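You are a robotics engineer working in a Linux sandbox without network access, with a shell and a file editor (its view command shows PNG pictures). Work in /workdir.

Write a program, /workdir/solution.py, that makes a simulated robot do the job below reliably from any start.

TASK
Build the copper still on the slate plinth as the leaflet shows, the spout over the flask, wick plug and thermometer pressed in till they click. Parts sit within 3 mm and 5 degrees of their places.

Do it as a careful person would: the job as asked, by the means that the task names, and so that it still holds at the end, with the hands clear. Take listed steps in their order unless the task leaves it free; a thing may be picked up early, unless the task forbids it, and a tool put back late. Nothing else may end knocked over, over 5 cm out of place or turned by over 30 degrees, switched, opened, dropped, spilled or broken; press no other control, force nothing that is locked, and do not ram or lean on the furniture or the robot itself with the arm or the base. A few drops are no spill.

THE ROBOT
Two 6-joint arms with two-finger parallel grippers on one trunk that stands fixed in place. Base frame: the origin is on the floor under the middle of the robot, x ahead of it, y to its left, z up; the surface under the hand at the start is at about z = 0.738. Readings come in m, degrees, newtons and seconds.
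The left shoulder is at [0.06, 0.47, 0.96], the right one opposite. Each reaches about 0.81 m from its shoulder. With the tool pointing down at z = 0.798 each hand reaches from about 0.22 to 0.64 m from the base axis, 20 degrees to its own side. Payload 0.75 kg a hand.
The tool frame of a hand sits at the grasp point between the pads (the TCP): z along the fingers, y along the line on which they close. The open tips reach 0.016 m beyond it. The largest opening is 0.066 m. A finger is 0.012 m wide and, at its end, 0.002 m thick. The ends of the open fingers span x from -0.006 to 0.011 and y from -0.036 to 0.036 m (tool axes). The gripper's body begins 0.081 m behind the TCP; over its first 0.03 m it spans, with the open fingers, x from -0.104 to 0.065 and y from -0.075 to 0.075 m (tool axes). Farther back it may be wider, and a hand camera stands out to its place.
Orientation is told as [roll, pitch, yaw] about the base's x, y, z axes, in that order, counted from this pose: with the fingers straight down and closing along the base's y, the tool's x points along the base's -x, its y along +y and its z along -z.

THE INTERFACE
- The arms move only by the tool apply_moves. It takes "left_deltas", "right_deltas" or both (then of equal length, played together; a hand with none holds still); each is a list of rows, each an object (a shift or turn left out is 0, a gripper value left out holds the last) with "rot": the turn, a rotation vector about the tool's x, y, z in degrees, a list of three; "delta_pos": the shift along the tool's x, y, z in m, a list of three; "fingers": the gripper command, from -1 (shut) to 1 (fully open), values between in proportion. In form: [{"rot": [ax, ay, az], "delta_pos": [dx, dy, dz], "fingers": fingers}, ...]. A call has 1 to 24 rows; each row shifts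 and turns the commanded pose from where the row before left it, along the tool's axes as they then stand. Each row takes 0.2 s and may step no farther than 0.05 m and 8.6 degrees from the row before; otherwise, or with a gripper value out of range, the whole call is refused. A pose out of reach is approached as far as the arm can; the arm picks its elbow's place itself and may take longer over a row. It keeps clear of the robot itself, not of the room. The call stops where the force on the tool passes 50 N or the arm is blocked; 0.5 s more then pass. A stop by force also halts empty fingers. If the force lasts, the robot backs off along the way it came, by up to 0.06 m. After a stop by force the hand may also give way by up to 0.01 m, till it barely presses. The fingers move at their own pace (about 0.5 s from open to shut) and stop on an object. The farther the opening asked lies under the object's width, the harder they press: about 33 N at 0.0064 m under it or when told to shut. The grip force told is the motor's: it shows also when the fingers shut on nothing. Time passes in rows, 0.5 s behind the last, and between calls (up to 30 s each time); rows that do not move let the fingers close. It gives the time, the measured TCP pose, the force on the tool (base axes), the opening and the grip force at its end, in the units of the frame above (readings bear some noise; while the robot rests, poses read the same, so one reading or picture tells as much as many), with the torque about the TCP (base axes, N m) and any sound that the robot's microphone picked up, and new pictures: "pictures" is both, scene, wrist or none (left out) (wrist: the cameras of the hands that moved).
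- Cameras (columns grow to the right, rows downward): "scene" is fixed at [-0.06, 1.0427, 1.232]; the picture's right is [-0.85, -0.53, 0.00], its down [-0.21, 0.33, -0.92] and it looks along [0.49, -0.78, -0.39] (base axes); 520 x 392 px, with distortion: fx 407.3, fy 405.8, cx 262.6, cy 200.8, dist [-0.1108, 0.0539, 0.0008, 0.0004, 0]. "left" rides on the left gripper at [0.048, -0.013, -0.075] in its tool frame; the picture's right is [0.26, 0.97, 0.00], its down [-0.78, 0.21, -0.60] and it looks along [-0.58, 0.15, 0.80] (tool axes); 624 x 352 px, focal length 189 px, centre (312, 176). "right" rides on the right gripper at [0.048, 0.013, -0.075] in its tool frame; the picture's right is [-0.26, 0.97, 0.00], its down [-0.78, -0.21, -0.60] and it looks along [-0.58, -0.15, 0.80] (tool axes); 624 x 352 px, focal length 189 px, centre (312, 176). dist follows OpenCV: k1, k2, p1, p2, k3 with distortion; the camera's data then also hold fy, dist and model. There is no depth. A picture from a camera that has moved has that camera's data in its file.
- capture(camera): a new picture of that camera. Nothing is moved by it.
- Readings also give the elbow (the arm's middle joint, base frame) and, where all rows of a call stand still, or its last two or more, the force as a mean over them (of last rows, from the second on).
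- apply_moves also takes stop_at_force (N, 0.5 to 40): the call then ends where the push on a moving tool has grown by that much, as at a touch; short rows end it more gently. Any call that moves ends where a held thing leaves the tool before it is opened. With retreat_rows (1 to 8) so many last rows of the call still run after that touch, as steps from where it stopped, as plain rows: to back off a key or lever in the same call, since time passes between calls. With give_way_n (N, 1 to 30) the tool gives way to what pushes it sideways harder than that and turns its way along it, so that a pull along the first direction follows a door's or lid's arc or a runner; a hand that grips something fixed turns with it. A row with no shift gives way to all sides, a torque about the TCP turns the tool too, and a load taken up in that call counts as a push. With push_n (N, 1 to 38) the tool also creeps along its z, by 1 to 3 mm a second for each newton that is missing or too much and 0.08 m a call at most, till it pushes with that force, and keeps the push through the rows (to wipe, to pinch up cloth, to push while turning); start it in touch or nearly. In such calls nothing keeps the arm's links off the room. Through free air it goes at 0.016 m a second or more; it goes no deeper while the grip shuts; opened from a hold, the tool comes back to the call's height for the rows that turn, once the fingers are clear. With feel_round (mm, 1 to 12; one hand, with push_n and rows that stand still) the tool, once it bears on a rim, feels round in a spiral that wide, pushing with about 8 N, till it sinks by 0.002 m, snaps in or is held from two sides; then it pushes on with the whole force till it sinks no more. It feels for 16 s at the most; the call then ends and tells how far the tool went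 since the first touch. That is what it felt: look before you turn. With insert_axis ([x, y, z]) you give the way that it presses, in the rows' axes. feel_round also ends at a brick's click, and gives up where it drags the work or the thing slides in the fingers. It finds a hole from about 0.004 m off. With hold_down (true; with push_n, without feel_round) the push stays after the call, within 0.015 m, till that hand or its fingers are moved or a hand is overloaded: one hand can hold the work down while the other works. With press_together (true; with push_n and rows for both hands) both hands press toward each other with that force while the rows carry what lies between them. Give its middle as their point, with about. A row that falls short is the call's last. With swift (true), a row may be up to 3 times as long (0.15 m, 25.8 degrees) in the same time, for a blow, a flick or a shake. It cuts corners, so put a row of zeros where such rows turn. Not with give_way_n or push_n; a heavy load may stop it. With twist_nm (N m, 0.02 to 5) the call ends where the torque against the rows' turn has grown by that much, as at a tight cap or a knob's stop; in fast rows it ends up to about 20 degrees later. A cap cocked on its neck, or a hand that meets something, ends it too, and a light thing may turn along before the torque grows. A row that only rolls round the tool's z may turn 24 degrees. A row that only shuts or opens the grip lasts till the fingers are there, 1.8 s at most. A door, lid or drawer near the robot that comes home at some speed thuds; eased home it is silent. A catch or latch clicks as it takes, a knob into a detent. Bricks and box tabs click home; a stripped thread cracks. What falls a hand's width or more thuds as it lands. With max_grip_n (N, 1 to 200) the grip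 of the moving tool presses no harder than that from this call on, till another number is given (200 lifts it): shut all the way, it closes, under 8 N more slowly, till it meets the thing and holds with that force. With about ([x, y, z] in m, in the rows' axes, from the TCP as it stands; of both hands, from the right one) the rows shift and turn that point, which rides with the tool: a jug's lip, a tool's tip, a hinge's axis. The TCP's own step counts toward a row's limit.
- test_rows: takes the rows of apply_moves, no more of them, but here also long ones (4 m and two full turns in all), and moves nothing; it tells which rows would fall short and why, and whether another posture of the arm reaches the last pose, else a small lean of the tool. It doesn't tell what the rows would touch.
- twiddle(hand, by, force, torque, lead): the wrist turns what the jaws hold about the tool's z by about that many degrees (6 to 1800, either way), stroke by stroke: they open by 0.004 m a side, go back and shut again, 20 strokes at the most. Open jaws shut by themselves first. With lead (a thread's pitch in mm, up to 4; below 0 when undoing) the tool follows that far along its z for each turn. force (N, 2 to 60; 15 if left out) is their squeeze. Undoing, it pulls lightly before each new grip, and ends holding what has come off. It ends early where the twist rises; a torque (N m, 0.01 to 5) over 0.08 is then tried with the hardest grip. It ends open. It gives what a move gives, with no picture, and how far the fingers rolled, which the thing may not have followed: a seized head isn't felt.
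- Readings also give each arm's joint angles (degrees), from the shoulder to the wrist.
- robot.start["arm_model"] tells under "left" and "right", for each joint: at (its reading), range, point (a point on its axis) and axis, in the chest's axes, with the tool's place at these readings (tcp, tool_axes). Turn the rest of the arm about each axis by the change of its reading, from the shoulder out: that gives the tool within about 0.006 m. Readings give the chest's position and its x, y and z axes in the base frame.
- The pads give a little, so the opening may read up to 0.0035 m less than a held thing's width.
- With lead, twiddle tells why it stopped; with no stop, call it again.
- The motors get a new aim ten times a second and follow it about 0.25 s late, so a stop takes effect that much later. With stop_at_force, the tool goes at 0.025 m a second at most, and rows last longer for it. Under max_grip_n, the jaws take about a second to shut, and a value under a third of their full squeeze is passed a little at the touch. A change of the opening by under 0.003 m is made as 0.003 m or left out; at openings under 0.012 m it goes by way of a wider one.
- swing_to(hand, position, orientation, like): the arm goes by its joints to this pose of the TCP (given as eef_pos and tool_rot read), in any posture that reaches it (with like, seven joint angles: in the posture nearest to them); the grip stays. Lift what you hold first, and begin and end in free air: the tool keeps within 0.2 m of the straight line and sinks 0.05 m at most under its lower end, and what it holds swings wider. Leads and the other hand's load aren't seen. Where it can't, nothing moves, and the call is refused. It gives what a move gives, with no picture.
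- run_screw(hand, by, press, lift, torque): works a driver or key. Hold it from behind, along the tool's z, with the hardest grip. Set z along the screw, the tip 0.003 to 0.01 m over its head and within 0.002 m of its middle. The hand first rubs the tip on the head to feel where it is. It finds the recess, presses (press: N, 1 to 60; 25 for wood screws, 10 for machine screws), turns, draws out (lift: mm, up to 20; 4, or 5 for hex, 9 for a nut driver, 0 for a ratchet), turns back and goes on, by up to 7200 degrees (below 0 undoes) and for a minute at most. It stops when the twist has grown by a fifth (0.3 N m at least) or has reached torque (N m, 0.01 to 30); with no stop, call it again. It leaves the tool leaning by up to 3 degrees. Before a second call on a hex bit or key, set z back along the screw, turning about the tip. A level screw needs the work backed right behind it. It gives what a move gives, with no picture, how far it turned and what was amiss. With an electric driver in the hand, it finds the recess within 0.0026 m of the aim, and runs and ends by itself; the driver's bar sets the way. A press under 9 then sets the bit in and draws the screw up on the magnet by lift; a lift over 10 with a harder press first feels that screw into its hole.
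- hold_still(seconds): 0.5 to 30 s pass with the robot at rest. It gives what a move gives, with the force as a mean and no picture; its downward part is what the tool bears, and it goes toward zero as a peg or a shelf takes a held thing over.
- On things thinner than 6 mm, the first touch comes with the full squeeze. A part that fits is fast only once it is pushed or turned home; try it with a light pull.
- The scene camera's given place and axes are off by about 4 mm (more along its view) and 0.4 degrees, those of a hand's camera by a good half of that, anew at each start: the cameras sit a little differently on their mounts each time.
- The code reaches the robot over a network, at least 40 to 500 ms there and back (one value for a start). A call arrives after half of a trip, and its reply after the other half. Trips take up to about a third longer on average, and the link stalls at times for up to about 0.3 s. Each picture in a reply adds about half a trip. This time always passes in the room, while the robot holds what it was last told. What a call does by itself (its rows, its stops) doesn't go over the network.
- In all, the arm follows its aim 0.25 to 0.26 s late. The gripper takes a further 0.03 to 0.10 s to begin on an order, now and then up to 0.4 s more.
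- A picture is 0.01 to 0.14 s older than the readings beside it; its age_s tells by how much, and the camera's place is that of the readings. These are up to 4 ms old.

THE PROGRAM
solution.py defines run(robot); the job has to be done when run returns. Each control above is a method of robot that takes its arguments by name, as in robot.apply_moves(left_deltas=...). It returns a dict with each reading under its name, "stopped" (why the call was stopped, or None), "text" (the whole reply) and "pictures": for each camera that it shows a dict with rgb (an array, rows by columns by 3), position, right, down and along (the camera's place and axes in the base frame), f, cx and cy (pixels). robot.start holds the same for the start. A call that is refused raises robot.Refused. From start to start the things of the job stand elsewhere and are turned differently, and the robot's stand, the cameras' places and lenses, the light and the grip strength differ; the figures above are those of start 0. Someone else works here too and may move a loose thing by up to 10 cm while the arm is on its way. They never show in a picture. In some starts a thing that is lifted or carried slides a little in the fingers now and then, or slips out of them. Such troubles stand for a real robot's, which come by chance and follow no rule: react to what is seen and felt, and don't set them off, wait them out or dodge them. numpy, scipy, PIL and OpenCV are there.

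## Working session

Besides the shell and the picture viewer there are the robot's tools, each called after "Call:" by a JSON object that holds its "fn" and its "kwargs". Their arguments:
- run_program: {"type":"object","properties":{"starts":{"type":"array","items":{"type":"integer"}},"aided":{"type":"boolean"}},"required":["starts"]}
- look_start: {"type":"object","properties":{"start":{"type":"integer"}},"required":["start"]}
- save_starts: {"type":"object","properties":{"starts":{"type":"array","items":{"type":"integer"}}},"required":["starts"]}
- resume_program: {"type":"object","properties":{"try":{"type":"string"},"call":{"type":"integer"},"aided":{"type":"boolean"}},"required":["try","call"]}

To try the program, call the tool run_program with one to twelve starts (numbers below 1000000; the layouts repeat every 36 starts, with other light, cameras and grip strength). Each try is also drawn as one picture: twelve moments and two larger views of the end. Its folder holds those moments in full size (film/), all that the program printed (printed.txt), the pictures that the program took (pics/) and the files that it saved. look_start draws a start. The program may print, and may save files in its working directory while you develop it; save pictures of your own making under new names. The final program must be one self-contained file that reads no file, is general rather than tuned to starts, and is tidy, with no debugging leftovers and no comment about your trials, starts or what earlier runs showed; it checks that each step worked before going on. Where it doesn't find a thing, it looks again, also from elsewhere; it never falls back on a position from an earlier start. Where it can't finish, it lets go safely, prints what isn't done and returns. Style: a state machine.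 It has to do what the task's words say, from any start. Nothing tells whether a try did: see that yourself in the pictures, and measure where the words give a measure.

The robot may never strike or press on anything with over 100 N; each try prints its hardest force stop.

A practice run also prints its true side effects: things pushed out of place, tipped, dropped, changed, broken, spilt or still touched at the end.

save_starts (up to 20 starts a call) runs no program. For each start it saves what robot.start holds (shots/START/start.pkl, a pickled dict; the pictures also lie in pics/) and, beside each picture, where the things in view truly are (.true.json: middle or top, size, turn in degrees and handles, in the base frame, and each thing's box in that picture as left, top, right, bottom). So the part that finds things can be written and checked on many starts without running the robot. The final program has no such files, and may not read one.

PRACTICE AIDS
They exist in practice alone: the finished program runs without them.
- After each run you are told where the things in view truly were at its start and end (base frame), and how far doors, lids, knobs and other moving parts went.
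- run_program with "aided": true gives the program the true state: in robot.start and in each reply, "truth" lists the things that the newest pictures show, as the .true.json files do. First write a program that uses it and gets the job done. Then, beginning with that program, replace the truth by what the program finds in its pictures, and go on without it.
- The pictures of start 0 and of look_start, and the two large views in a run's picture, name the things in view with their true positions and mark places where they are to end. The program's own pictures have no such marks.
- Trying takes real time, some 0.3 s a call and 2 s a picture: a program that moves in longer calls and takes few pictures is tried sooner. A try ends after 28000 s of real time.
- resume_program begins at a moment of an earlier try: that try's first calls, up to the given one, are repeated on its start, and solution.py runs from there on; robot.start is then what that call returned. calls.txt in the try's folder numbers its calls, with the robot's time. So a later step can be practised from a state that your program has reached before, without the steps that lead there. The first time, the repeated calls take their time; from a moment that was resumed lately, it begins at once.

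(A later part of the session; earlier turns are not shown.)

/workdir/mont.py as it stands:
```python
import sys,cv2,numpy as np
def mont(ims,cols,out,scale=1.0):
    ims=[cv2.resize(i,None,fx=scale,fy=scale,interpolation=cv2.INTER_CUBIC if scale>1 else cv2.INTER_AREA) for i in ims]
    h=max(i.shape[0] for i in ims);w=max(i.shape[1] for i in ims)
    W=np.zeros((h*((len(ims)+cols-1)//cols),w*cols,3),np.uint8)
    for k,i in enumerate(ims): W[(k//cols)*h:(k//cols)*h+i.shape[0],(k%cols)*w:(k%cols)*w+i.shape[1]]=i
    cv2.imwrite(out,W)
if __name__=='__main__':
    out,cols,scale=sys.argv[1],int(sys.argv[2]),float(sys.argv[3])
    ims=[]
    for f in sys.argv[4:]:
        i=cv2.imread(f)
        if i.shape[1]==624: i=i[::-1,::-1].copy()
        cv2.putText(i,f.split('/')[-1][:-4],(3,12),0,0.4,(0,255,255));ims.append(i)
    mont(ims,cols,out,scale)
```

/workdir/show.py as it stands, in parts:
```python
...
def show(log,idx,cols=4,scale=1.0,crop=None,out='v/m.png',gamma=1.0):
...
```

```bash
cd /workdir && cat src/d_view.py src/e_fit.py shp.py lab.py t5.py
```

```text
# ---------------------------------------------------------------- pictures

FINGER_BLADE = np.array([(-3, 0, 18.5), (7.5, 0, 18.5), (-3, 2, 18.5), (7.5, 2, 18.5), (17.3, 5.3, -34.5),
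                         (17.3, 19, -34.5), (-24, 6.6, -53), (-24, 25, -53), (18, 6.6, -56), (18, 25, -56)]) * MM
FINGER_ROOT = np.array([(x, y, z) for y in (6, 25) for x, z in
                        ((18, -36), (25.8, -44), (25.5, -53), (18.3, -75), (-18.3, -75), (-18.3, -56))]) * MM


def finger_points(points, opening):
    """Points of one finger, put on both fingers in the tool frame."""
    return [(points + [0, opening / 2, 0]) * [1, side, 1] for side in (1, -1)]


def sample(image, u, v):
    return cv2.remap(image, u.astype(np.float32), v.astype(np.float32), cv2.INTER_LINEAR,
                     borderMode=cv2.BORDER_REPLICATE)


class View:
    """A hand camera's picture, with the camera's pose and the maps that models are matched with."""

    def __init__(self, picture, camera, mount, opening):
        self.rgb, self.camera = picture["rgb"], camera
        self.f, self.centre = picture["f"], np.array([picture["cx"], picture["cy"]]) - 0.5
        self.size = np.array(self.rgb.shape[1::-1])
        blind = np.zeros(self.rgb.shape[:2], np.uint8)
        for piece in (FINGER_BLADE, FINGER_ROOT):
            for points in finger_points(piece, opening):
                uv = self.pixels(apply(inv(mount), points))
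                cv2.fillConvexPoly(blind, cv2.convexHull(np.round(uv).astype(np.int32)), 1)
        self.fingers = blind > 0
        self.clear = cv2.distanceTransform(1 - blind, cv2.DIST_L2, 3)
        smooth = cv2.GaussianBlur(self.rgb.astype(np.float32), (0, 0), 0.7)
        self.smooth = smooth
        grey = smooth.mean(2)
        level = cv2.GaussianBlur(grey, (0, 0), 2.0) + 14.0
        r, g, b = cv2.split(smooth)
        soft = cv2.GaussianBlur(smooth, (0, 0), 1.5) + 14.0
        slopes = []
        for dx, dy in ((1, 0), (0, 1)):
            d = cv2.Sobel(smooth, cv2.CV_32F, dx, dy, scale=1 / 8)
            rel = d / soft
            slopes.append(cv2.merge([0.7 * d.mean(2) / level, 1.3 * (rel[..., 0] - rel[..., 1]),
                                     0.7 * (rel[..., 2] - rel[..., 1])]))
        self.gx, self.gy = slopes
        xx, yy, xy = (self.gx ** 2).sum(2), (self.gy ** 2).sum(2), (self.gx * self.gy).sum(2)
        power = xx + yy
        self.grain = max(0.006, 1.6 * math.sqrt(np.percentile(power[self.clear > 4], 40)))
        scale = 1.6 * cv2.GaussianBlur(power, (0, 0), 1.6) + (2 * self.grain) ** 2
        self.ridges = cv2.merge([(xx - yy) / scale, 2 * xy / scale]) * (self.clear > 3)[..., None]
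        self._blurred = {}

    def pixels(self, points):
        """Picture coordinates of points given in the camera's frame."""
        return points[..., :2] / np.maximum(points[..., 2:], 0.004) * self.f + self.centre

    def rays(self, uv):
        """Unit rays through pixels, in the base frame."""
        return unit(np.c_[(uv - self.centre) / self.f, np.ones(len(uv))]) @ self.camera[:3, :3].T

    def look_up(self, image, uv, outside=0):
        """Nearest-pixel values of a map at picture coordinates."""
        ij = np.round(uv).astype(np.int32)
        inside = ((ij >= 0) & (ij < self.size)).all(-1)
        values = image[ij[..., 1] * inside, ij[..., 0] * inside]
        values[~inside] = outside
        return values

    def blurred(self, sigma):
        if sigma not in self._blurred:
            self._blurred[sigma] = cv2.GaussianBlur(self.ridges, (0, 0), sigma) * math.hypot(1, sigma / 1.2)
        return self._blurred[sigma]


@dataclass
class Body:
    """A thing with a pose in the base frame."""
    name: str
    shape: Shape
    T: np.ndarray

    def at(self, T):
        return Body(self.name, self.shape, T)

    @property
    def middle(self):
        return apply(self.T, self.shape.middle)

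    def hit(self, eye, rays):
        return self.shape.hit(apply(inv(self.T), eye), rays @ self.T[:3, :3])


def hidden(eye, points, bodies):
    """Which points lie behind any of the bodies."""
    reach = np.linalg.norm(points - eye, axis=1)
    rays = (points - eye) / reach[:, None]
    out = np.zeros(len(points), bool)
    for body in bodies:
        out |= body.hit(eye, rays) < reach
    return out


class Edges:
    """The edges of a body that a view should show."""

    def __init__(self, view, body, others=(), cell=2.5, margin=4):
        eye, back = view.camera[:3, 3], inv(view.camera)
        points, across, out = body.shape.outline(apply(inv(body.T), eye))
        points, across, out = apply(body.T, points), across @ body.T[:3, :3].T, out @ body.T[:3, :3].T
        local = apply(back, points)
        uv = view.pixels(local)
        inside = (local[:, 2] > 0.015) & ((uv > 2) & (uv < view.size - 3)).all(1)
        k = np.flatnonzero(inside & (view.look_up(view.clear, uv) > margin))
        flat = (across @ view.camera[:3, :3])[:, :2]
        key = np.c_[uv[k] // cell, (local[k, 2] // 0.01), flat[k, 0] > 0] @ [1, 1e3, 1e6, 1e9]
        k = k[np.unique(key, return_index=True)[1]]
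        k = k[~hidden(eye, points[k] + 0.35 * MM * out[k], [body, *others])]
        self.points, self.across, self.uv, self.normal = points[k], across[k], uv[k], unit(flat[k])
        self.gain = view.f / (local[k, 2] * np.maximum(np.linalg.norm(flat[k], axis=1), 0.1))

    def __len__(self):
        return len(self.points)

    def doubled(self):
        n = self.normal
        return np.c_[n[:, 0] ** 2 - n[:, 1] ** 2, 2 * n[:, 0] * n[:, 1]]

    def strength(self, view, reach):
        """The picture's edge strength along each normal, in half pixels out to reach."""
        steps = np.arange(-reach, reach + 0.1, 0.5)
        n = self.normal
        u, v = (self.uv[:, k:k + 1] + n[:, k:k + 1] * steps for k in (0, 1))
        nx, ny = n[:, :1, None], n[:, 1:, None]
        gx = sum(sample(view.gx, u - s * n[:, 1:], v + s * n[:, :1]) for s in (-1, 0, 1)) / 3
        gy = sum(sample(view.gy, u - s * n[:, 1:], v + s * n[:, :1]) for s in (-1, 0, 1)) / 3
        along, aside = ((gx * nx + gy * ny) ** 2).sum(2), ((gy * nx - gx * ny) ** 2).sum(2)
        return steps, np.sqrt(np.maximum(along - 2 * aside, 0)) * (sample(view.clear, u, v) > 2.5)

    def peaks(self, view, reach):
        """Offsets and weights of the strength's peaks along each normal."""
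        steps, e = self.strength(view, reach)
        a, b, c = e[:, :-2], e[:, 1:-1], e[:, 2:]
        peak = (b > a) & (b >= c)
        offset = steps[1:-1] + 0.25 * (c - a) / np.maximum(2 * b - a - c, 1e-9) * peak
        weight = peak * b * b / (b * b + (2 * view.grain) ** 2) * (b / (e.max(1, keepdims=True) + 1e-9)) ** 0.5
        best = np.argsort(-weight, axis=1)[:, :4]
        return np.take_along_axis(offset, best, 1), np.take_along_axis(weight, best, 1)

    def support(self, view):
        """How well each edge point is borne out by the picture, 0 to 1."""
        if not len(self):
            return np.zeros(0)
        offset, weight = self.peaks(view, 3)
        return (weight * np.exp(-0.5 * (offset / 0.8) ** 2)).max(1)

    def jacobian(self, pivot):
        return self.gain[:, None] * np.c_[self.across, np.cross(self.points - pivot, self.across)]


# ---------------------------------------------------------------- fitting models to pictures

def information(shift, lean, spin=None, axis=UP, height=None):
    """Inverse covariance of a pose: shift (m) across and height along the axis, lean and spin (degrees)."""
    along = np.outer(axis, axis)
    across = np.eye(3) - along
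    W = np.zeros((6, 6))
    W[:3, :3] = across / shift ** 2 + along / (height or shift) ** 2
    W[3:, 3:] = across / math.radians(lean) ** 2 + along / math.radians(spin or lean) ** 2
    return W


class Group:
    """Bodies that move as one in a fit, held to where they started by a prior."""

    def __init__(self, bodies, prior, pivot=None):
        self.start, self.prior = list(bodies), prior
        self.pivot = self.start[0].middle if pivot is None else pivot
        self.step = np.zeros(6)

    @property
    def bodies(self):
        return [b.at(nudged(b.T, self.step, self.pivot)) for b in self.start]


def fit(view, groups, others=(), reaches=(6, 4, 3, 2.5), common=None):
    """Moves the groups till their edges lie on the picture's; gives the steps' covariance.

    common is a Group whose step is shared by all groups (an error of the camera's pose)."""
    movers = groups + ([common] if common else [])
    count = len(movers)
    H = np.eye(6 * count)
    for reach in reaches:
        placed = [(i, b.at(nudged(b.T, common.step, common.pivot)) if common else b)
                  for i, g in enumerate(groups) for b in g.bodies]
        rows, offsets, weights = [], [], []
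        for i, body in placed:
            edges = Edges(view, body, [b for _, b in placed if b is not body] + list(others))
            if len(edges):
                J = np.zeros((len(edges), 6 * count))
                J[:, 6 * i:6 * i + 6] = edges.jacobian(groups[i].pivot + groups[i].step[:3])
                if common:
                    J[:, -6:] = edges.jacobian(common.pivot + common.step[:3])
                offset, weight = edges.peaks(view, reach)
                rows.append(J), offsets.append(offset), weights.append(weight)
        P = np.zeros((6 * count, 6 * count))
        for i, g in enumerate(movers):
            P[6 * i:6 * i + 6, 6 * i:6 * i + 6] = g.prior
        if not rows:
            return np.linalg.inv(P)
        J, offsets, weights = np.vstack(rows), np.vstack(offsets), np.vstack(weights)
        x0, dx = np.concatenate([g.step for g in movers]), np.zeros(6 * count)
        for sigma in np.geomspace(0.55 * reach, 0.22 * reach, 6):
            miss = offsets - (J @ dx)[:, None]
            w = weights * np.exp(-0.5 * (miss / sigma) ** 2)
            w /= w.sum(1, keepdims=True) + 0.15
            w /= 3.0 * max(sigma, 0.7) ** 2
            H = J.T @ (J * w.sum(1)[:, None]) + P
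            dx = np.linalg.solve(H, J.T @ (w * offsets).sum(1) - P @ x0)
        for i, g in enumerate(movers):
            d = dx[6 * i:6 * i + 6]
            g.step = np.r_[g.step[:3] + d[:3], cv2.Rodrigues(turn(d[3:]) @ turn(g.step[3:]))[0].ravel()]
    return np.linalg.inv(H)


def scan(view, edge_sets, steps, pivot, sigma):
    """Scores many small rigid steps (rows of six) by the edge ridges under the moved edge points."""
    points = np.vstack([e.points for e in edge_sets])
    doubled = np.vstack([e.doubled() for e in edge_sets]).astype(np.float32)
    stride = 1 + len(points) // 350
    points, doubled = points[::stride], doubled[::stride]
    back = inv(view.camera)
    R = back[:3, :3] @ Rotation.from_rotvec(steps[:, 3:]).as_matrix()
    local = (points - pivot) @ R.transpose(0, 2, 1) + apply(back, pivot + steps[:, :3])[:, None]
    uv = view.pixels(local.astype(np.float32))
    ridges = sample(view.blurred(sigma), uv[..., 0], uv[..., 1])
    inside = ((uv > 0) & (uv < view.size - 1)).all(-1)
    return ((ridges * doubled).sum(2) * inside).mean(1)
# parametric shapes for measuring
COPPER,BRASS,IRON,WOOD,SLATE,GLASS,WHITE,STEEL,BOARD=range(9)
def ring(x,r,t,z0,z1): return Lathe(BRASS,[(r,z0),(r+t,z0),(r+t,z1-.6),(r+t-.6,z1),(r+.6,z1),(r,z1-.6),(r,z0)][:2]+[(r+t,z1),(r,z1),(r,z0)],pose((x*MM,0,0)))
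PAR={}
def par(name,**d):
    def deco(f): PAR[name]=(f,d); return f
    return deco
@par('plinth',zt=22,zb=4,x1=-85,x2=35,x3=103,r1=22,r2=25,r3=22,t=4)
def _(zt,zb,x1,x2,x3,r1,r2,r3,t): return Shape(Block(SLATE,(-150,-60,zb),(150,60,zt)),ring(x1,r1,t,zt,27),ring(x2,r2,t,zt,27),ring(x3,r3,t,zt,27))
@par('burner',z1=17,r2=17,z2=22,rn=9,rh=5,r0=21)
def _(z1,r2,z2,rn,rh,r0): return Shape(Lathe(BRASS,[(0,0),(r0,0),(21,z1),(r2,z2),(rn,z2),(rn,28),(rh,28),(rh,16),(0,16)]))
@par('stove',ri=27,z1=8,z2=46,w=5,r0=30,ri0=27)
def _(ri,z1,z2,w,r0,ri0): return Shape(Lathe(IRON,[(ri0,0),(r0,0),(r0,z1),(ri0,z1),(ri0,0)]),Lathe(IRON,[(ri,z2),(30,z2),(30,58),(ri,58),(ri,z2)]),*[Block(IRON,(ri,-w,z1),(29.7,w,z2),pose(rotation=rot(2,a)),edges=(2,)) for a in (45,135,225,315)])
@par('boiler',rs=25.5,zs=8,rb=32,r1=39,z2=34,r3=38,zn=64,rn=26,ri=23.5,zl=67,rl=19)
def _(rs,zs,rb,r1,z2,r3,zn,rn,ri,zl,rl): return Shape(Lathe(COPPER,[(0,0),(rs,0),(rs,zs)]+curve((rb,zs),(r1,19),(42,z2),(r3,50),(rn,zn),pieces=3)+[(rn,80),(ri,80),(ri,zl),(rl,zl),(rl,10),(0,10)]))
@par('column',rs=22.5,zs=8,ri=23.5,rl=19.5,zl=12)
def _(rs,zs,ri,rl,zl): return Shape(Lathe(COPPER,[(rl,0),(rs,0),(rs,zs),(26,zs),(26,50),(ri,50),(ri,zl),(rl,zl),(rl,0)]))
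@par('dome',rs=22.5,zs=8,rb=26,z2=21,r3=24,r4=15,zn=52,rn=8,rh=4.5)
def _(rs,zs,rb,z2,r3,r4,zn,rn,rh): return Shape(Lathe(COPPER,[(0,0),(rs,0),(rs,zs)]+curve((rb,zs),(30,z2),(r3,36),(r4,45),(rn,zn),pieces=3)+[(rn,64),(rh,64),(rh,50),(0,50)]))
@par('sieve',z1=2,rs=3,zk=23,rk=6)
def _(z1,rs,zk,rk): return Shape(Lathe(BRASS,[(0,0),(22.5,0),(22.5,z1),(rs,z1),(rs,zk),(rk,zk),(rk,35),(0,35)]))
@par('pillar',rf=23,zf=8,rw=12,z1=22,z2=58,zt=70,ri=20,zi=73,r1=15,r2=16)
def _(rf,zf,rw,z1,z2,zt,ri,zi,r1,r2): return Shape(Lathe(WOOD,[(0,0),(rf,0),(rf,zf),(r1,z1),(rw,40),(r2,z2),(26,zt),(26,82),(ri,82),(ri,zi),(0,zi)]))
@par('cooler',rs=19,zs=8,ro=29,ri=27,zi=12,zl=79,za=18,zb=16,xb=68,zc=6,xc=72,rp=3)
def _(rs,zs,ro,ri,zi,zl,za,zb,xb,zc,xc,rp): return Shape(Lathe(COPPER,[(0,0),(rs,0),(rs,zs),(ro,zs),(ro,zl),(30.5,zl+1.5),(30.5,83),(ri,83),(ri,zi),(0,zi)]),rod(BRASS,rp,(ro,0,za),(xb,0,zb)),rod(BRASS,rp,(xb,0,zb),(xc,0,zc)))
@par('coil',ro=25,zt=66,zk=76,rk=8,rh=4.5,rb=26,ri=19)
def _(ro,zt,zk,rk,rh,rb,ri): return Shape(Lathe(COPPER,[(ri,0),(rb,0),(rb,3),(ro,3.1),(ro,zt),(ri,zt),(ri,0)]),Lathe(BRASS,[(0,zk),(rk,zk),(rk,94),(rh,94),(rh,80),(0,80)]))
@par('flask',z1=8,r2=16,rn=10,zn=46,rt=10.5,r0=20.5)
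def _(z1,r2,rn,zn,rt,r0): return Shape(Lathe(GLASS,[(0,0),(r0,0),(21,z1),(r2,26),(rn,zn),(rt,62),(0,62)]))
@par('thermometer',rs=3.5,zs=14)
def _(rs,zs): return Shape(Lathe(STEEL,[(0,0),(rs,0),(rs,zs),(16,zs),(16,27),(0,27)]))
@par('wick',rs=5,z1=8,z2=18,rw=3)
def _(rs,z1,z2,rw): return Shape(Lathe(BRASS,[(0,0),(rs,0),(rs,z1),(9.5,z1),(9.5,z2),(0,z2)]),Lathe(WHITE,[(0,z2),(rw,z2),(rw,26),(0,26)]))
NAME={'slate plinth':'plinth','brass burner':'burner','black stove ring':'stove','copper boiler':'boiler','brass sieve':'sieve','copper column':'column','onion dome':'dome','wooden pillar':'pillar','copper cooler':'cooler','cooling coil':'coil','receiving flask':'flask','swan neck pipe':'pipe','wick plug':'wick','round thermometer':'thermometer','pipe holder':'holder','leaflet':'leaflet'}
import pickle,json,glob,time,sys
for f in sorted(glob.glob('/workdir/src/[abde]_*.py')): exec(open(f).read())
exec(open('/workdir/shp.py').read())
from mont import mont
np.set_printoptions(precision=2,suppress=True,linewidth=170)
import os
if os.path.exists('/workdir/par.json'):
    for n,d in json.load(open('/workdir/par.json')).items():
        if n in PAR: PAR[n][1].update({k:v for k,v in d.items() if k in PAR[n][1]})
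SHAPES={n:f(**d) for n,(f,d) in PAR.items()}
def tool(r,h): return pose(r[h+'_eef_pos'],Rotation.from_euler('xyz',r[h+'_tool_rot'],degrees=True).as_matrix()@np.diag([-1.,1,-1]))
MOUNT={'left':pose([.0473,-.0127,-.0754],Rotation.from_matrix(np.array([[.2558,.9667,0],[-.7757,.2052,-.5968],[-.577,.1528,.8023]]).T).as_matrix()),
     'right':pose([.0482,.0129,-.074],Rotation.from_matrix(np.array([[-.2559,.9667,0],[-.7757,-.2053,-.5967],[-.5769,-.1527,.8024]]).T).as_matrix())}
def views(L):
    last=None
    for i,(n,k,r) in enumerate(L):
        if 'left_eef_pos' in r: last=r
        for h,p in r.get('pictures',{}).items():
            if h!='scene': yield i,h,r,last
def mkview(h,r,last):
    p=r['pictures'][h]; C=pose(p['position'],Rotation.from_matrix(np.c_[p['right'],p['down'],p['along']]).as_matrix())
    return View(p,C,MOUNT[h],last[h+'_grip_width'])
def tbody(t):
    n=NAME.get(t['name']); 
    if n not in SHAPES or t['tilt']>2: return None
    c=np.array(t['centre']); R=rot(2,t['yaw']); c[2]=t['foot_top_z'][0]
    if n=='cooler': c-=R[:,0]*0.0225
    if n=='pipe': c-=R[:,0]*0.0595
    return Body(n,SHAPES[n],pose(c,R))
def draw(v,bodies,k=3,box=None,gamma=.75,flip=True,label=''):
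    im=cv2.resize((255*(v.rgb[:,:,::-1]/255.)**gamma).astype(np.uint8),None,fx=k,fy=k,interpolation=cv2.INTER_CUBIC); al=[]
    for b in bodies:
        e=Edges(v,b,[o for o in bodies if o is not b]); s=e.support(v); al.append(e.uv)
        for (x,y),q in zip((e.uv+.5)*k-.5,s): cv2.circle(im,(int(round(x)),int(round(y))),1 if k>2 else 0,(255,255,0) if q>.4 else (255,0,255),-1)
    if box=='auto' and len(al[0]):
        c=(al[0].min(0)+al[0].max(0))/2; r=(al[0].max(0)-al[0].min(0)).max()/2*1.15+4
        im=cv2.getRectSubPix(im,(int(2*r*k),int(2*r*k)),tuple((c+.5)*k)); im=cv2.resize(im,(480,480),interpolation=cv2.INTER_LINEAR)
    if flip: im=im[::-1,::-1].copy()
    cv2.putText(im,label,(3,14),0,.5,(0,255,255))
    return im
def locate_cam(v,bodies,tcp,sh=.012,lean=4):
    rng=np.random.default_rng(0)
    common=Group(bodies,information(sh*1.5,lean*1.5),tcp)
    def moved(st): return [b.at(nudged(b.T,st,tcp)) for b in bodies]
    E=[Edges(v,b,[o for o in bodies if o is not b],cell=4) for b in bodies]
    if sum(map(len,E))<30: return None
    sd=np.r_[[sh]*3,[np.radians(lean)]*3]
    S=rng.normal(size=(6000,6))*sd
    for sg,f in ((5,.3),(3,.15),(2,.07),(1.2,.03)):
        sc=scan(v,E,S,tcp,sg); top=S[np.argsort(-sc)[:60]]
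        S=np.repeat(top,40,0); S[1::2]+=rng.normal(size=S[1::2].shape)*sd*f; S[2::4]+=rng.normal(size=S[2::4].shape)*sd*f*.5
    best=None
    for st in top[[0,8,20,45]]:
        common.step=st.copy()
        gs=[Group([b],information(.0007,.05,.5 if b.name in('plinth','cooler','stove') else .01,height=.0002)) for b in bodies]
        C=fit(v,gs,common=common)
        bs=[b.at(nudged(b.T,common.step,tcp)) for g in gs for b in g.bodies]
        sup=np.concatenate([Edges(v,b,[o for o in bs if o is not b]).support(v) for b in bs])
        if len(sup) and (best is None or sup.sum()>best[0]): best=(sup.sum(),len(sup),common.step.copy(),bs,np.sqrt(np.diag(C))[-6:])
    return best
from lab import *
L=pickle.load(open('runs/005_start4/log.pkl','rb')); ims=[]
for i,h,r,last in views(L):
    if i not in (14,18,20,24,27,45): continue
    v=mkview(h,r,last); B=[b for b in map(tbody,L[0][2]['truth']) if b]
    t=time.time(); s,n,st,bs,sd=locate_cam(v,B,tool(last,h)[:3,3])
    print(i,h,int(s),n,st[:3]*1e3,np.degrees(st[3:]),v.grain,time.time()-t)
    ims.append(draw(v,bs,k=2,label=str(i)))
mont(ims,2,'v/m.png',.8)
```

```bash
cd /workdir && cat exp/base.py exp/kin.py exp/arm2.py exp/e4.py mont.py show.py; cat shots/0/pics/*right*.true.json | head -60; ls runs runs/010_start30
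```

```text
import numpy as np, pickle, json, time
from scipy.spatial.transform import Rotation as Rot
R0=np.diag([-1.,1,-1])
def rpy2R(r): return Rot.from_euler('xyz',r,degrees=True).as_matrix()@R0
def R2rpy(R): return Rot.from_matrix(R@R0).as_euler('xyz',degrees=True)
def Rz(a): return Rot.from_euler('z',a,degrees=True).as_matrix()
def Ry(a): return Rot.from_euler('y',a,degrees=True).as_matrix()
def Rx(a): return Rot.from_euler('x',a,degrees=True).as_matrix()
def ori(az,pitch,roll=0):
    # tool leaning outward along azimuth az by pitch, rolled about own z
    return Rz(az)@Ry(-pitch)@R0@Rz(roll)
class Bot:
    def __init__(s,robot):
        s.r=robot; s.last=robot.start; s.log=[('start',None,robot.start)]
        s.cmd={h:s.pose(h) for h in('left','right')}
    def pose(s,h): return np.array(s.last[h+'_eef_pos']),rpy2R(s.last[h+'_tool_rot'])
    def call(s,name,**k):
        r=getattr(s.r,name)(**k); s.log.append((name,k,r))
        if 'left_eef_pos' in r: s.last=r
        return r
    def rows(s,p0,Ra,p1,Rb,step=0.03,astep=7,n=None):
        rv=Rot.from_matrix(Ra.T@Rb).as_rotvec()
        n=n or int(max(1,np.ceil(np.linalg.norm(p1-p0)/step),np.ceil(np.degrees(np.linalg.norm(rv))/astep)))
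        out=[];R=Ra
        for i in range(n):
            out.append({'rot':list(np.degrees(rv)/n),'delta_pos':list(R.T@(p1-p0)/n)})
            R=R@Rot.from_rotvec(rv/n).as_matrix()
        return out
    def go(s,h,p,R,pics='none',frm='cmd',**k):
        p0,Ra=s.cmd[h] if frm=='cmd' else s.pose(h)
        rows=s.rows(p0,Ra,np.array(p,float),R,**{a:k.pop(a) for a in('step','astep','n') if a in k})
        while rows:
            r=s.call('apply_moves',**{h+'_deltas':rows[:24]},pictures=pics if len(rows)<=24 else 'none',**k); rows=rows[24:]
            if r['stopped']: print('STOP',r['stopped']); break
        s.cmd[h]=(np.array(p,float),R)
        pm,Rm=s.pose(h)
        print(h,'cmd',np.round(p,4),'err mm',np.round((pm-p)*1e3,1),'deg',np.round(np.degrees(Rot.from_matrix(Rm@R.T).as_rotvec()),1),'F',r[h+'_ft_force'],'t',r['time_s'])
        return r
    def grip(s,h,v,**k):
        return s.call('apply_moves',**{h+'_deltas':[{'fingers':v}]},**k)
    def save(s,name='log.pkl'): pickle.dump(s.log,open(name,'wb'))
SH={'left':np.array([.06,.47,.96]),'right':np.array([.06,-.47,.96])}
def azim(h,p): d=np.array(p[:2])-SH[h][:2]; return np.degrees(np.arctan2(d[1],d[0]))
def truth(b):
    T={}
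    for n,k,r in b.log:
        for t in r.get('truth',[]) or []: T[t['name']]=t
    return T
SG={'left':-1,'right':1}
def fk(h,q):
    # q: az, sh, el, r1, wp, r2 (degrees, unmirrored)
    A=Rz(q[0]); F=A@Ry(q[1]+q[2]); R=F@Rz(q[3])@Ry(q[4])@Rz(q[5])
    return SH[h]+A@Ry(q[1])@[.06,0,.3]+F[:,2]*.3+R[:,2]*.2,R
def q_read(h,r):
    a=r[h+'_joint angles'];s=SG[h]
    return np.array([s*a[0],a[1],a[3],s*a[4],a[5],s*a[6]])
def ik(h,p,R,near=None):
    w=p-R[:,2]*.2-SH[h]; az=np.degrees(np.arctan2(w[1],w[0])); r=np.hypot(w[0],w[1]); d=np.linalg.norm(w)
    L1=np.hypot(.06,.3);L2=.3
    if d>L1+L2: return None
    a=np.arccos((L1*L1+d*d-L2*L2)/(2*L1*d)); b=np.arccos((L2*L2+d*d-L1*L1)/(2*L2*d)); t=np.arctan2(r,w[2])
    q2=np.degrees(t-a-np.arctan2(.06,.3)); q4=np.degrees(t+b)-q2
    M=(Rz(az)@Ry(q2+q4)).T@R
    e=Rot.from_matrix(M).as_euler('ZYZ',degrees=True)
    c=[np.r_[az,q2,q4,e],np.r_[az,q2,q4,(e[0]+360)%360-180,-e[1],(e[2]+360)%360-180]]
    near=np.zeros(6) if near is None else near
    return min(c,key=lambda q:abs(q[3]-near[3]))
def servo(b,h,p,R,n=3,tol=0.001):
    # iterate on the readings
    p=np.array(p,float)
    b.go(h,p,R)
    for i in range(n):
        pm,Rm=b.pose(h)
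        if np.linalg.norm(pm-p)<tol: break
        pc,Rc=b.cmd[h]; b.go(h,pc+(p-pm),R@Rm.T@Rc)
CAM={'left':(np.array([.0473,-.0127,-.0754]),np.array([[.2558,.9667,0],[-.7757,.2052,-.5968],[-.577,.1528,.8023]]).T),
     'right':(np.array([.0482,.0129,-.074]),np.array([[-.2559,.9667,0],[-.7757,-.2053,-.5967],[-.5769,-.1527,.8024]]).T)}
np.set_printoptions(precision=2,suppress=True,linewidth=170)
def plane_q(h,p,pitch,roll=0):
    q=ik(h,np.array(p,float),ori(azim(h,p),pitch,roll))
    if q is None: return None
    return np.array([q[0],q[1],q[2],0,180-pitch-q[1]-q[2],roll])
class Arm:
    def __init__(s,b,h):
        s.b=b;s.h=h; s.sync()
        s.sag=np.array([0,.3,0,0,0,0.]); s.band=np.array([.2,.75,.5,.3,.3,.3])
    def sync(s):
        s.cmd=s.b.pose(s.h); s.qc=s.q()
    def q(s):
        q=q_read(s.h,s.b.last); qi=ik(s.h,*s.b.pose(s.h),q)
        if qi is not None and abs(q[4])>15 and np.abs(qi-q).max()<1: return qi
        return q
    def send(s,qs,pics='none',**k):
        rows=[];p,R=s.cmd
        for q in qs:
            p1,R1=fk(s.h,q); rows+=s.b.rows(p,R,p1,R1,0.045,8); p,R=p1,R1
        while rows:
            r=s.b.call('apply_moves',**{s.h+'_deltas':rows[:24]},pictures=pics if len(rows)<=24 else 'none',**k); rows=rows[24:]
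            if r['stopped'] or 'out of reach' in r['text']:
                print('TROUBLE',r['stopped'],[l for l in r['text'].split('\n') if 'reach' in l])
                if not r['stopped']:
                    try: s.b.call('swing_to',hand=s.h,position=r[s.h+'_eef_pos'],orientation=r[s.h+'_tool_rot'],like=r[s.h+'_joint angles'])
                    except Exception as e: print('refused',e)
                    s.cmd=(np.array(r[s.h+'_eef_pos']),rpy2R(r[s.h+'_tool_rot'])); s.qc=q_read(s.h,r)
                else: s.sync()
                return False
        s.cmd=p,R; s.qc=np.array(qs[-1]); return True
    def go(s,q1,pics='none',step=0.03,**k):
        q0=s.q(); d=q1-q0
        e=s.sag-np.sign(d)*s.band*0.8
        qc=np.where(np.abs(d)>0.06,q1-e,s.qc)
        n=int(max(1,np.ceil(np.linalg.norm(fk(s.h,q1)[0]-fk(s.h,q0)[0])/step),np.ceil(np.abs(d).max()/6)))
        return s.send([s.qc+(qc-s.qc)*(i+1)/n for i in range(n)],pics,**k)
    def line(s,p1,pitch,roll=0,step=0.02,**k):
        p0=s.b.pose(s.h)[0]; n=int(max(1,np.ceil(np.linalg.norm(p1-p0)/step)))
        qs=[];qp=s.q()
        for i in range(n):
            q=plane_q(s.h,p0+(p1-p0)*(i+1)/n,pitch,roll); d=q-qp; qp=q
            qs.append(q-s.sag+np.clip(d/0.1,-1,1)*s.band*0.8)
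        return s.send(qs,**k)
    def settle(s,q1,n=4,tol=0.0006):
        p1=fk(s.h,q1)[0]
        for i in range(n):
            q=s.q(); err=np.linalg.norm(s.b.pose(s.h)[0]-p1)
            if err<tol: break
            d=q1-q; off=s.qc-q+s.sag
            want=np.sign(d)*np.maximum(np.sign(d)*off,s.band*0.7)
            s.send([np.where(np.abs(d)>0.04,q1-s.sag+want,s.qc)])
        print('  settle',i,(s.b.pose(s.h)[0]-p1)*1e3,s.q()-q1)
def run(robot):
  b=Bot(robot)
  try: main(b)
  finally: b.save()
def main(b):
    A={h:Arm(b,h) for h in SH}
    T=truth(b)
    z0=T['slate plinth']['foot_top_z'][0]
    home={h:plane_q(h,[0.3,-SG[h]*0.36,1.02],20) for h in SH}
    for h in home: A[h].go(home[h])
    for h,o,names in (('left','right',[('black stove ring',.05),('brass burner',.018),('copper boiler',.080),('copper column',.04),('onion dome',.062),('brass sieve',.035)]),
                      ('right','left',[('receiving flask',.060),('wooden pillar',.078),('cooling coil',.09),('copper cooler',.07),('round thermometer',.028),('swan neck pipe',0.083)])):
        a=A[h]; s=-SG[h]
        for n,gz in names:
            for it in range(2):
                t=truth(b)[n]; c=np.array(t['centre']); ax=np.array([np.cos(np.radians(t['yaw'])),np.sin(np.radians(t['yaw']))])
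                if n=='copper cooler': c[:2]-=0.0225*ax
                if n=='swan neck pipe': c[:2]-=0.0595*ax
                az=azim(h,c); d=np.hypot(*(c-SH[h])[:2])
                pitch=max(20,(d-0.53)*250); R=ori(az,pitch)
                g=np.r_[c[:2],z0+gz]-R[:,0]*0.003
                up=lambda z:g+[0,0,z]
                a.go(plane_q(h,up(.13),pitch),pics='wrist')
            a.line(up(.04),pitch); a.settle(plane_q(h,up(.04),pitch)); b.call('capture',camera=h)
            a.line(g,pitch,step=.01); a.settle(plane_q(h,g,pitch)); b.call('capture',camera=h)
            b.grip(h,-1); r=b.call('apply_moves',**{h+'_deltas':[{}]},pictures='wrist')
            print('GRASP',n,len(b.log)-1,r[h+'_grip_width'],r[h+'_finger_force'])
            a.line(up(.15),pitch,pics='wrist')
            P=np.array([0.44,s*0.03,0.98])
            a.go(plane_q(h,P,pitch),pics='wrist')
            m=P+[0,0,-gz+(t['size'][2])/2 if n!='swan neck pipe' else -0.03]
            dirv=np.r_[(m-SH[o])[:2],0]; dirv/=np.linalg.norm(dirv)
            for pit,dz,back in ((55,0.015,.065),(85,-0.03,.055)):
                if n=='swan neck pipe': back+=.06
                A[o].go(plane_q(o,m-dirv*back+[0,0,0.012+dz],pit),pics='wrist'); print('VIEW',n,len(b.log)-1)
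            A[o].go(plane_q(o,m-dirv*.2+[0,0,0.05],40),pics='wrist'); A[o].go(home[o])
            a.go(plane_q(h,up(.15),pitch)); a.line(up(.03),pitch); a.settle(plane_q(h,up(.03),pitch)); a.line(up(-.002),pitch,step=.008,pics='wrist'); b.grip(h,1); a.line(up(.14),pitch)
        for k in home: A[k].go(home[k])
    b.save()
import sys,cv2,numpy as np
def mont(ims,cols,out,scale=1.0):
    ims=[cv2.resize(i,None,fx=scale,fy=scale,interpolation=cv2.INTER_CUBIC if scale>1 else cv2.INTER_AREA) for i in ims]
    h=max(i.shape[0] for i in ims);w=max(i.shape[1] for i in ims)
    W=np.zeros((h*((len(ims)+cols-1)//cols),w*cols,3),np.uint8)
    for k,i in enumerate(ims): W[(k//cols)*h:(k//cols)*h+i.shape[0],(k%cols)*w:(k%cols)*w+i.shape[1]]=i
    cv2.imwrite(out,W)
if __name__=='__main__':
    out,cols,scale=sys.argv[1],int(sys.argv[2]),float(sys.argv[3])
    ims=[]
    for f in sys.argv[4:]:
        i=cv2.imread(f)
        if i.shape[1]==624: i=i[::-1,::-1].copy()
        cv2.putText(i,f.split('/')[-1][:-4],(3,12),0,0.4,(0,255,255));ims.append(i)
    mont(ims,cols,out,scale)
import pickle,cv2,numpy as np,sys
from mont import mont
def show(log,idx,cols=4,scale=1.0,crop=None,out='v/m.png',gamma=1.0):
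    L=pickle.load(open(log,'rb')); ims=[]
    for i in idx:
        for c,p in L[i][2].get('pictures',{}).items():
            im=p['rgb'][::-1,::-1,::-1]
            if crop: im=im[crop[1]:crop[3],crop[0]:crop[2]]
            im=(255*(im/255.)**gamma).astype(np.uint8).copy(); cv2.putText(im,str(i),(3,12),0,0.4,(0,255,255)); ims.append(im)
    mont(ims,cols,out,scale)
{"time_s": 0.0, "things": [{"name": "slate plinth", "centre": [0.447, 0.114, 0.751], "size": [0.3, 0.12, 0.027], "yaw": -83.0, "tilt": 0, "foot_top_z": [0.738, 0.765], "box": [313, 81, 499, 195]}, {"name": "brass burner", "centre": [0.295, 0.131, 0.752], "size": [0.042, 0.042, 0.028], "yaw": -52.0, "tilt": 0, "foot_top_z": [0.738, 0.766], "box": [391, 34, 427, 70]}, {"name": "black stove ring", "centre": [0.443, 0.381, 0.767], "size": [0.06, 0.06, 0.058], "yaw": 27.0, "tilt": 0, "foot_top_z": [0.738, 0.796], "box": [541, 83, 624, 131]}, {"name": "copper boiler", "centre": [0.438, 0.53, 0.778], "size": [0.084, 0.084, 0.08], "yaw": -123.0, "tilt": 0, "foot_top_z": [0.738, 0.818]}, {"name": "brass sieve", "centre": [0.538, 0.298, 0.755], "size": [0.045, 0.045, 0.035], "yaw": -127.0, "tilt": 0, "foot_top_z": [0.738, 0.773]}, {"name": "copper column", "centre": [0.307, 0.298, 0.763], "size": [0.052, 0.052, 0.05], "yaw": 91.0, "tilt": 0, "foot_top_z": [0.738, 0.788], "box": [517, 0, 611, 46]}, {"name": "onion dome", "centre": [0.301, 0.399, 0.77], "size": [0.06, 0.06, 0.064], "yaw": 26.0, "tilt": 0, "foot_top_z": [0.738, 0.802], "box": [612, 0, 624, 12]}, {"name": "wooden pillar", "centre": [0.319, -0.113, 0.779], "size": [0.052, 0.052, 0.082], "yaw": 178.0, "tilt": 0, "foot_top_z": [0.738, 0.82], "box": [228, 100, 274, 150]}, {"name": "copper cooler", "centre": [0.266, 0.009, 0.779], "size": [0.106, 0.061, 0.083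], "yaw": 108.0, "tilt": 0, "foot_top_z": [0.738, 0.821], "box": [278, 31, 353, 104]}, {"name": "cooling coil", "centre": [0.357, -0.198, 0.785], "size": [0.053, 0.053, 0.094], "yaw": -99.0, "tilt": 0, "foot_top_z": [0.738, 0.832], "box": [201, 133, 242, 178]}, {"name": "receiving flask", "centre": [0.436, -0.308, 0.769], "size": [0.042, 0.042, 0.062], "yaw": 161.0, "tilt": 0, "foot_top_z": [0.738, 0.8]}, {"name": "swan neck pipe", "centre": [0.63, -0.15, 0.79], "size": [0.137, 0.018, 0.082], "yaw": -77.0, "tilt": 0, "foot_top_z": [0.749, 0.832], "box": [275, 238, 321, 255]}, {"name": "wick plug", "centre": [0.558, -0.162, 0.755], "size": [0.019, 0.019, 0.026], "yaw": -29.0, "tilt": 90, "foot_top_z": [0.746, 0.765], "box": [279, 211, 288, 220]}, {"name": "round thermometer", "centre": [0.613, -0.03, 0.751], "size": [0.032, 0.032, 0.027], "yaw": -104.0, "tilt": 0, "foot_top_z": [0.738, 0.765], "box": [334, 214, 348, 227]}, {"name": "knurled spindle", "centre": [0.342, 0.636, 0.788], "size": [0.026, 0.026, 0.085], "yaw": -83.0, "tilt": 0, "foot_top_z": [0.746, 0.831]}, {"name": "black hand wheel", "centre": [0.256, 0.633, 0.754], "size": [0.058, 0.058, 0.016], "yaw": -83.0, "tilt": 0, "foot_top_z": [0.746, 0.762]}]}runs:
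003_start2
004_start4
005_start4
007_start7
008_start27
009_start30
010_start30

runs/010_start30:
calls.txt
film
film.png
log.pkl
pics
printed.txt
solution.py
```

View /workdir/start0/pics/000_scene.png

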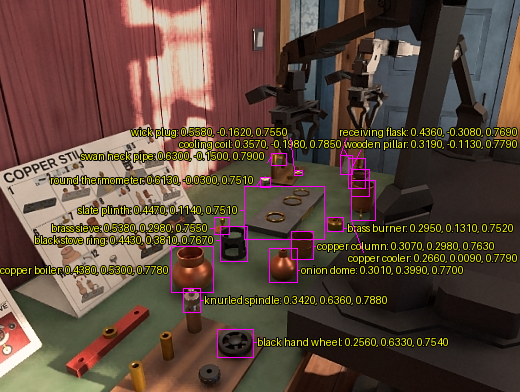

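```bash
cd /workdir && ls v; python -c "
from show import *
show('runs/010_start30/log.pkl',[21,22,80,81,111,112,203,204,234,235,262,263,293,294,324,325],4,1.3,crop=(160,20,480,330),gamma=.75)"
```

```text
layouts.png
m.png
scenes0.png
scenes1.png
scenes2.png
```

View /workdir/v/m.png

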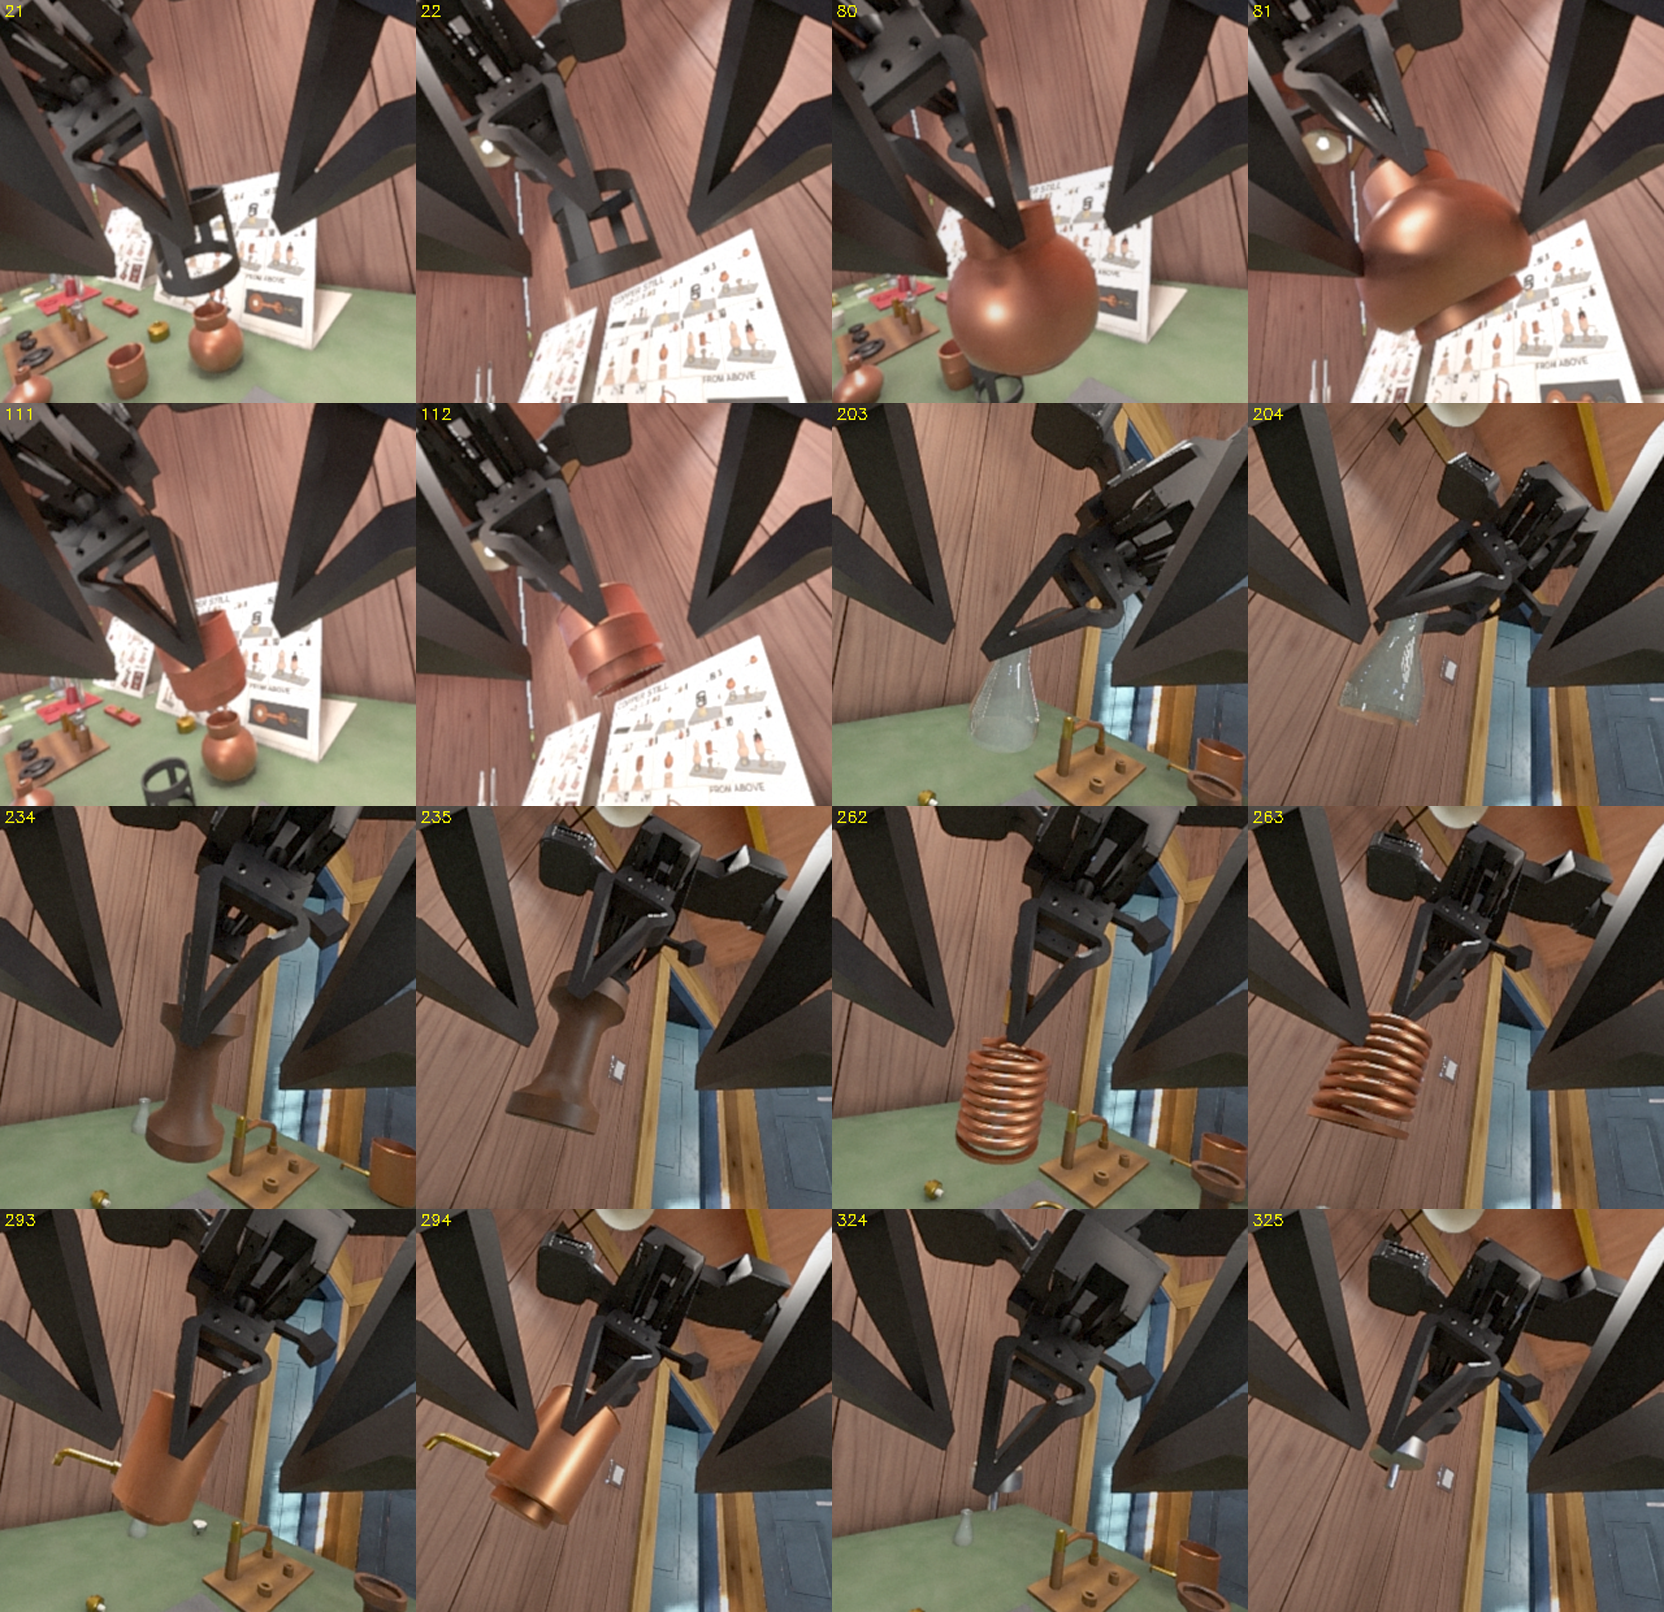

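```bash
cd /workdir && python -c "
from show import *
show('runs/010_start30/log.pkl',[16,47,75,106,137,165,198,229,257,288,319,350],4,1.7,crop=(190,60,430,350),gamma=.75)"; python - <<'E'
import pickle
L=pickle.load(open('/workdir/runs/010_start30/log.pkl','rb'))
print([i for i,(n,k,r) in enumerate(L) if r.get('pictures')])
E
```

```text
[0, 3, 4, 10, 16, 18, 19, 20, 21, 22, 23, 31, 34, 35, 41, 47, 49, 50, 51, 52, 53, 54, 62, 65, 66, 69, 75, 77, 78, 79, 80, 81, 82, 90, 93, 94, 100, 106, 108, 109, 110, 111, 112, 113, 121, 124, 125, 131, 137, 139, 140, 141, 142, 143, 144, 149, 152, 153, 159, 165, 167, 168, 169, 170, 171, 172, 180, 185, 186, 192, 198, 200, 201, 202, 203, 204, 205, 213, 216, 217, 223, 229, 231, 232, 233, 234, 235, 236, 241, 244, 245, 251, 257, 259, 260, 261, 262, 263, 264, 272, 275, 276, 282, 288, 290, 291, 292, 293, 294, 295, 303, 306, 307, 313, 319, 321, 322, 323, 324, 325, 326, 334, 337, 338, 344, 350, 352, 353, 354, 355, 356, 357, 365]
```

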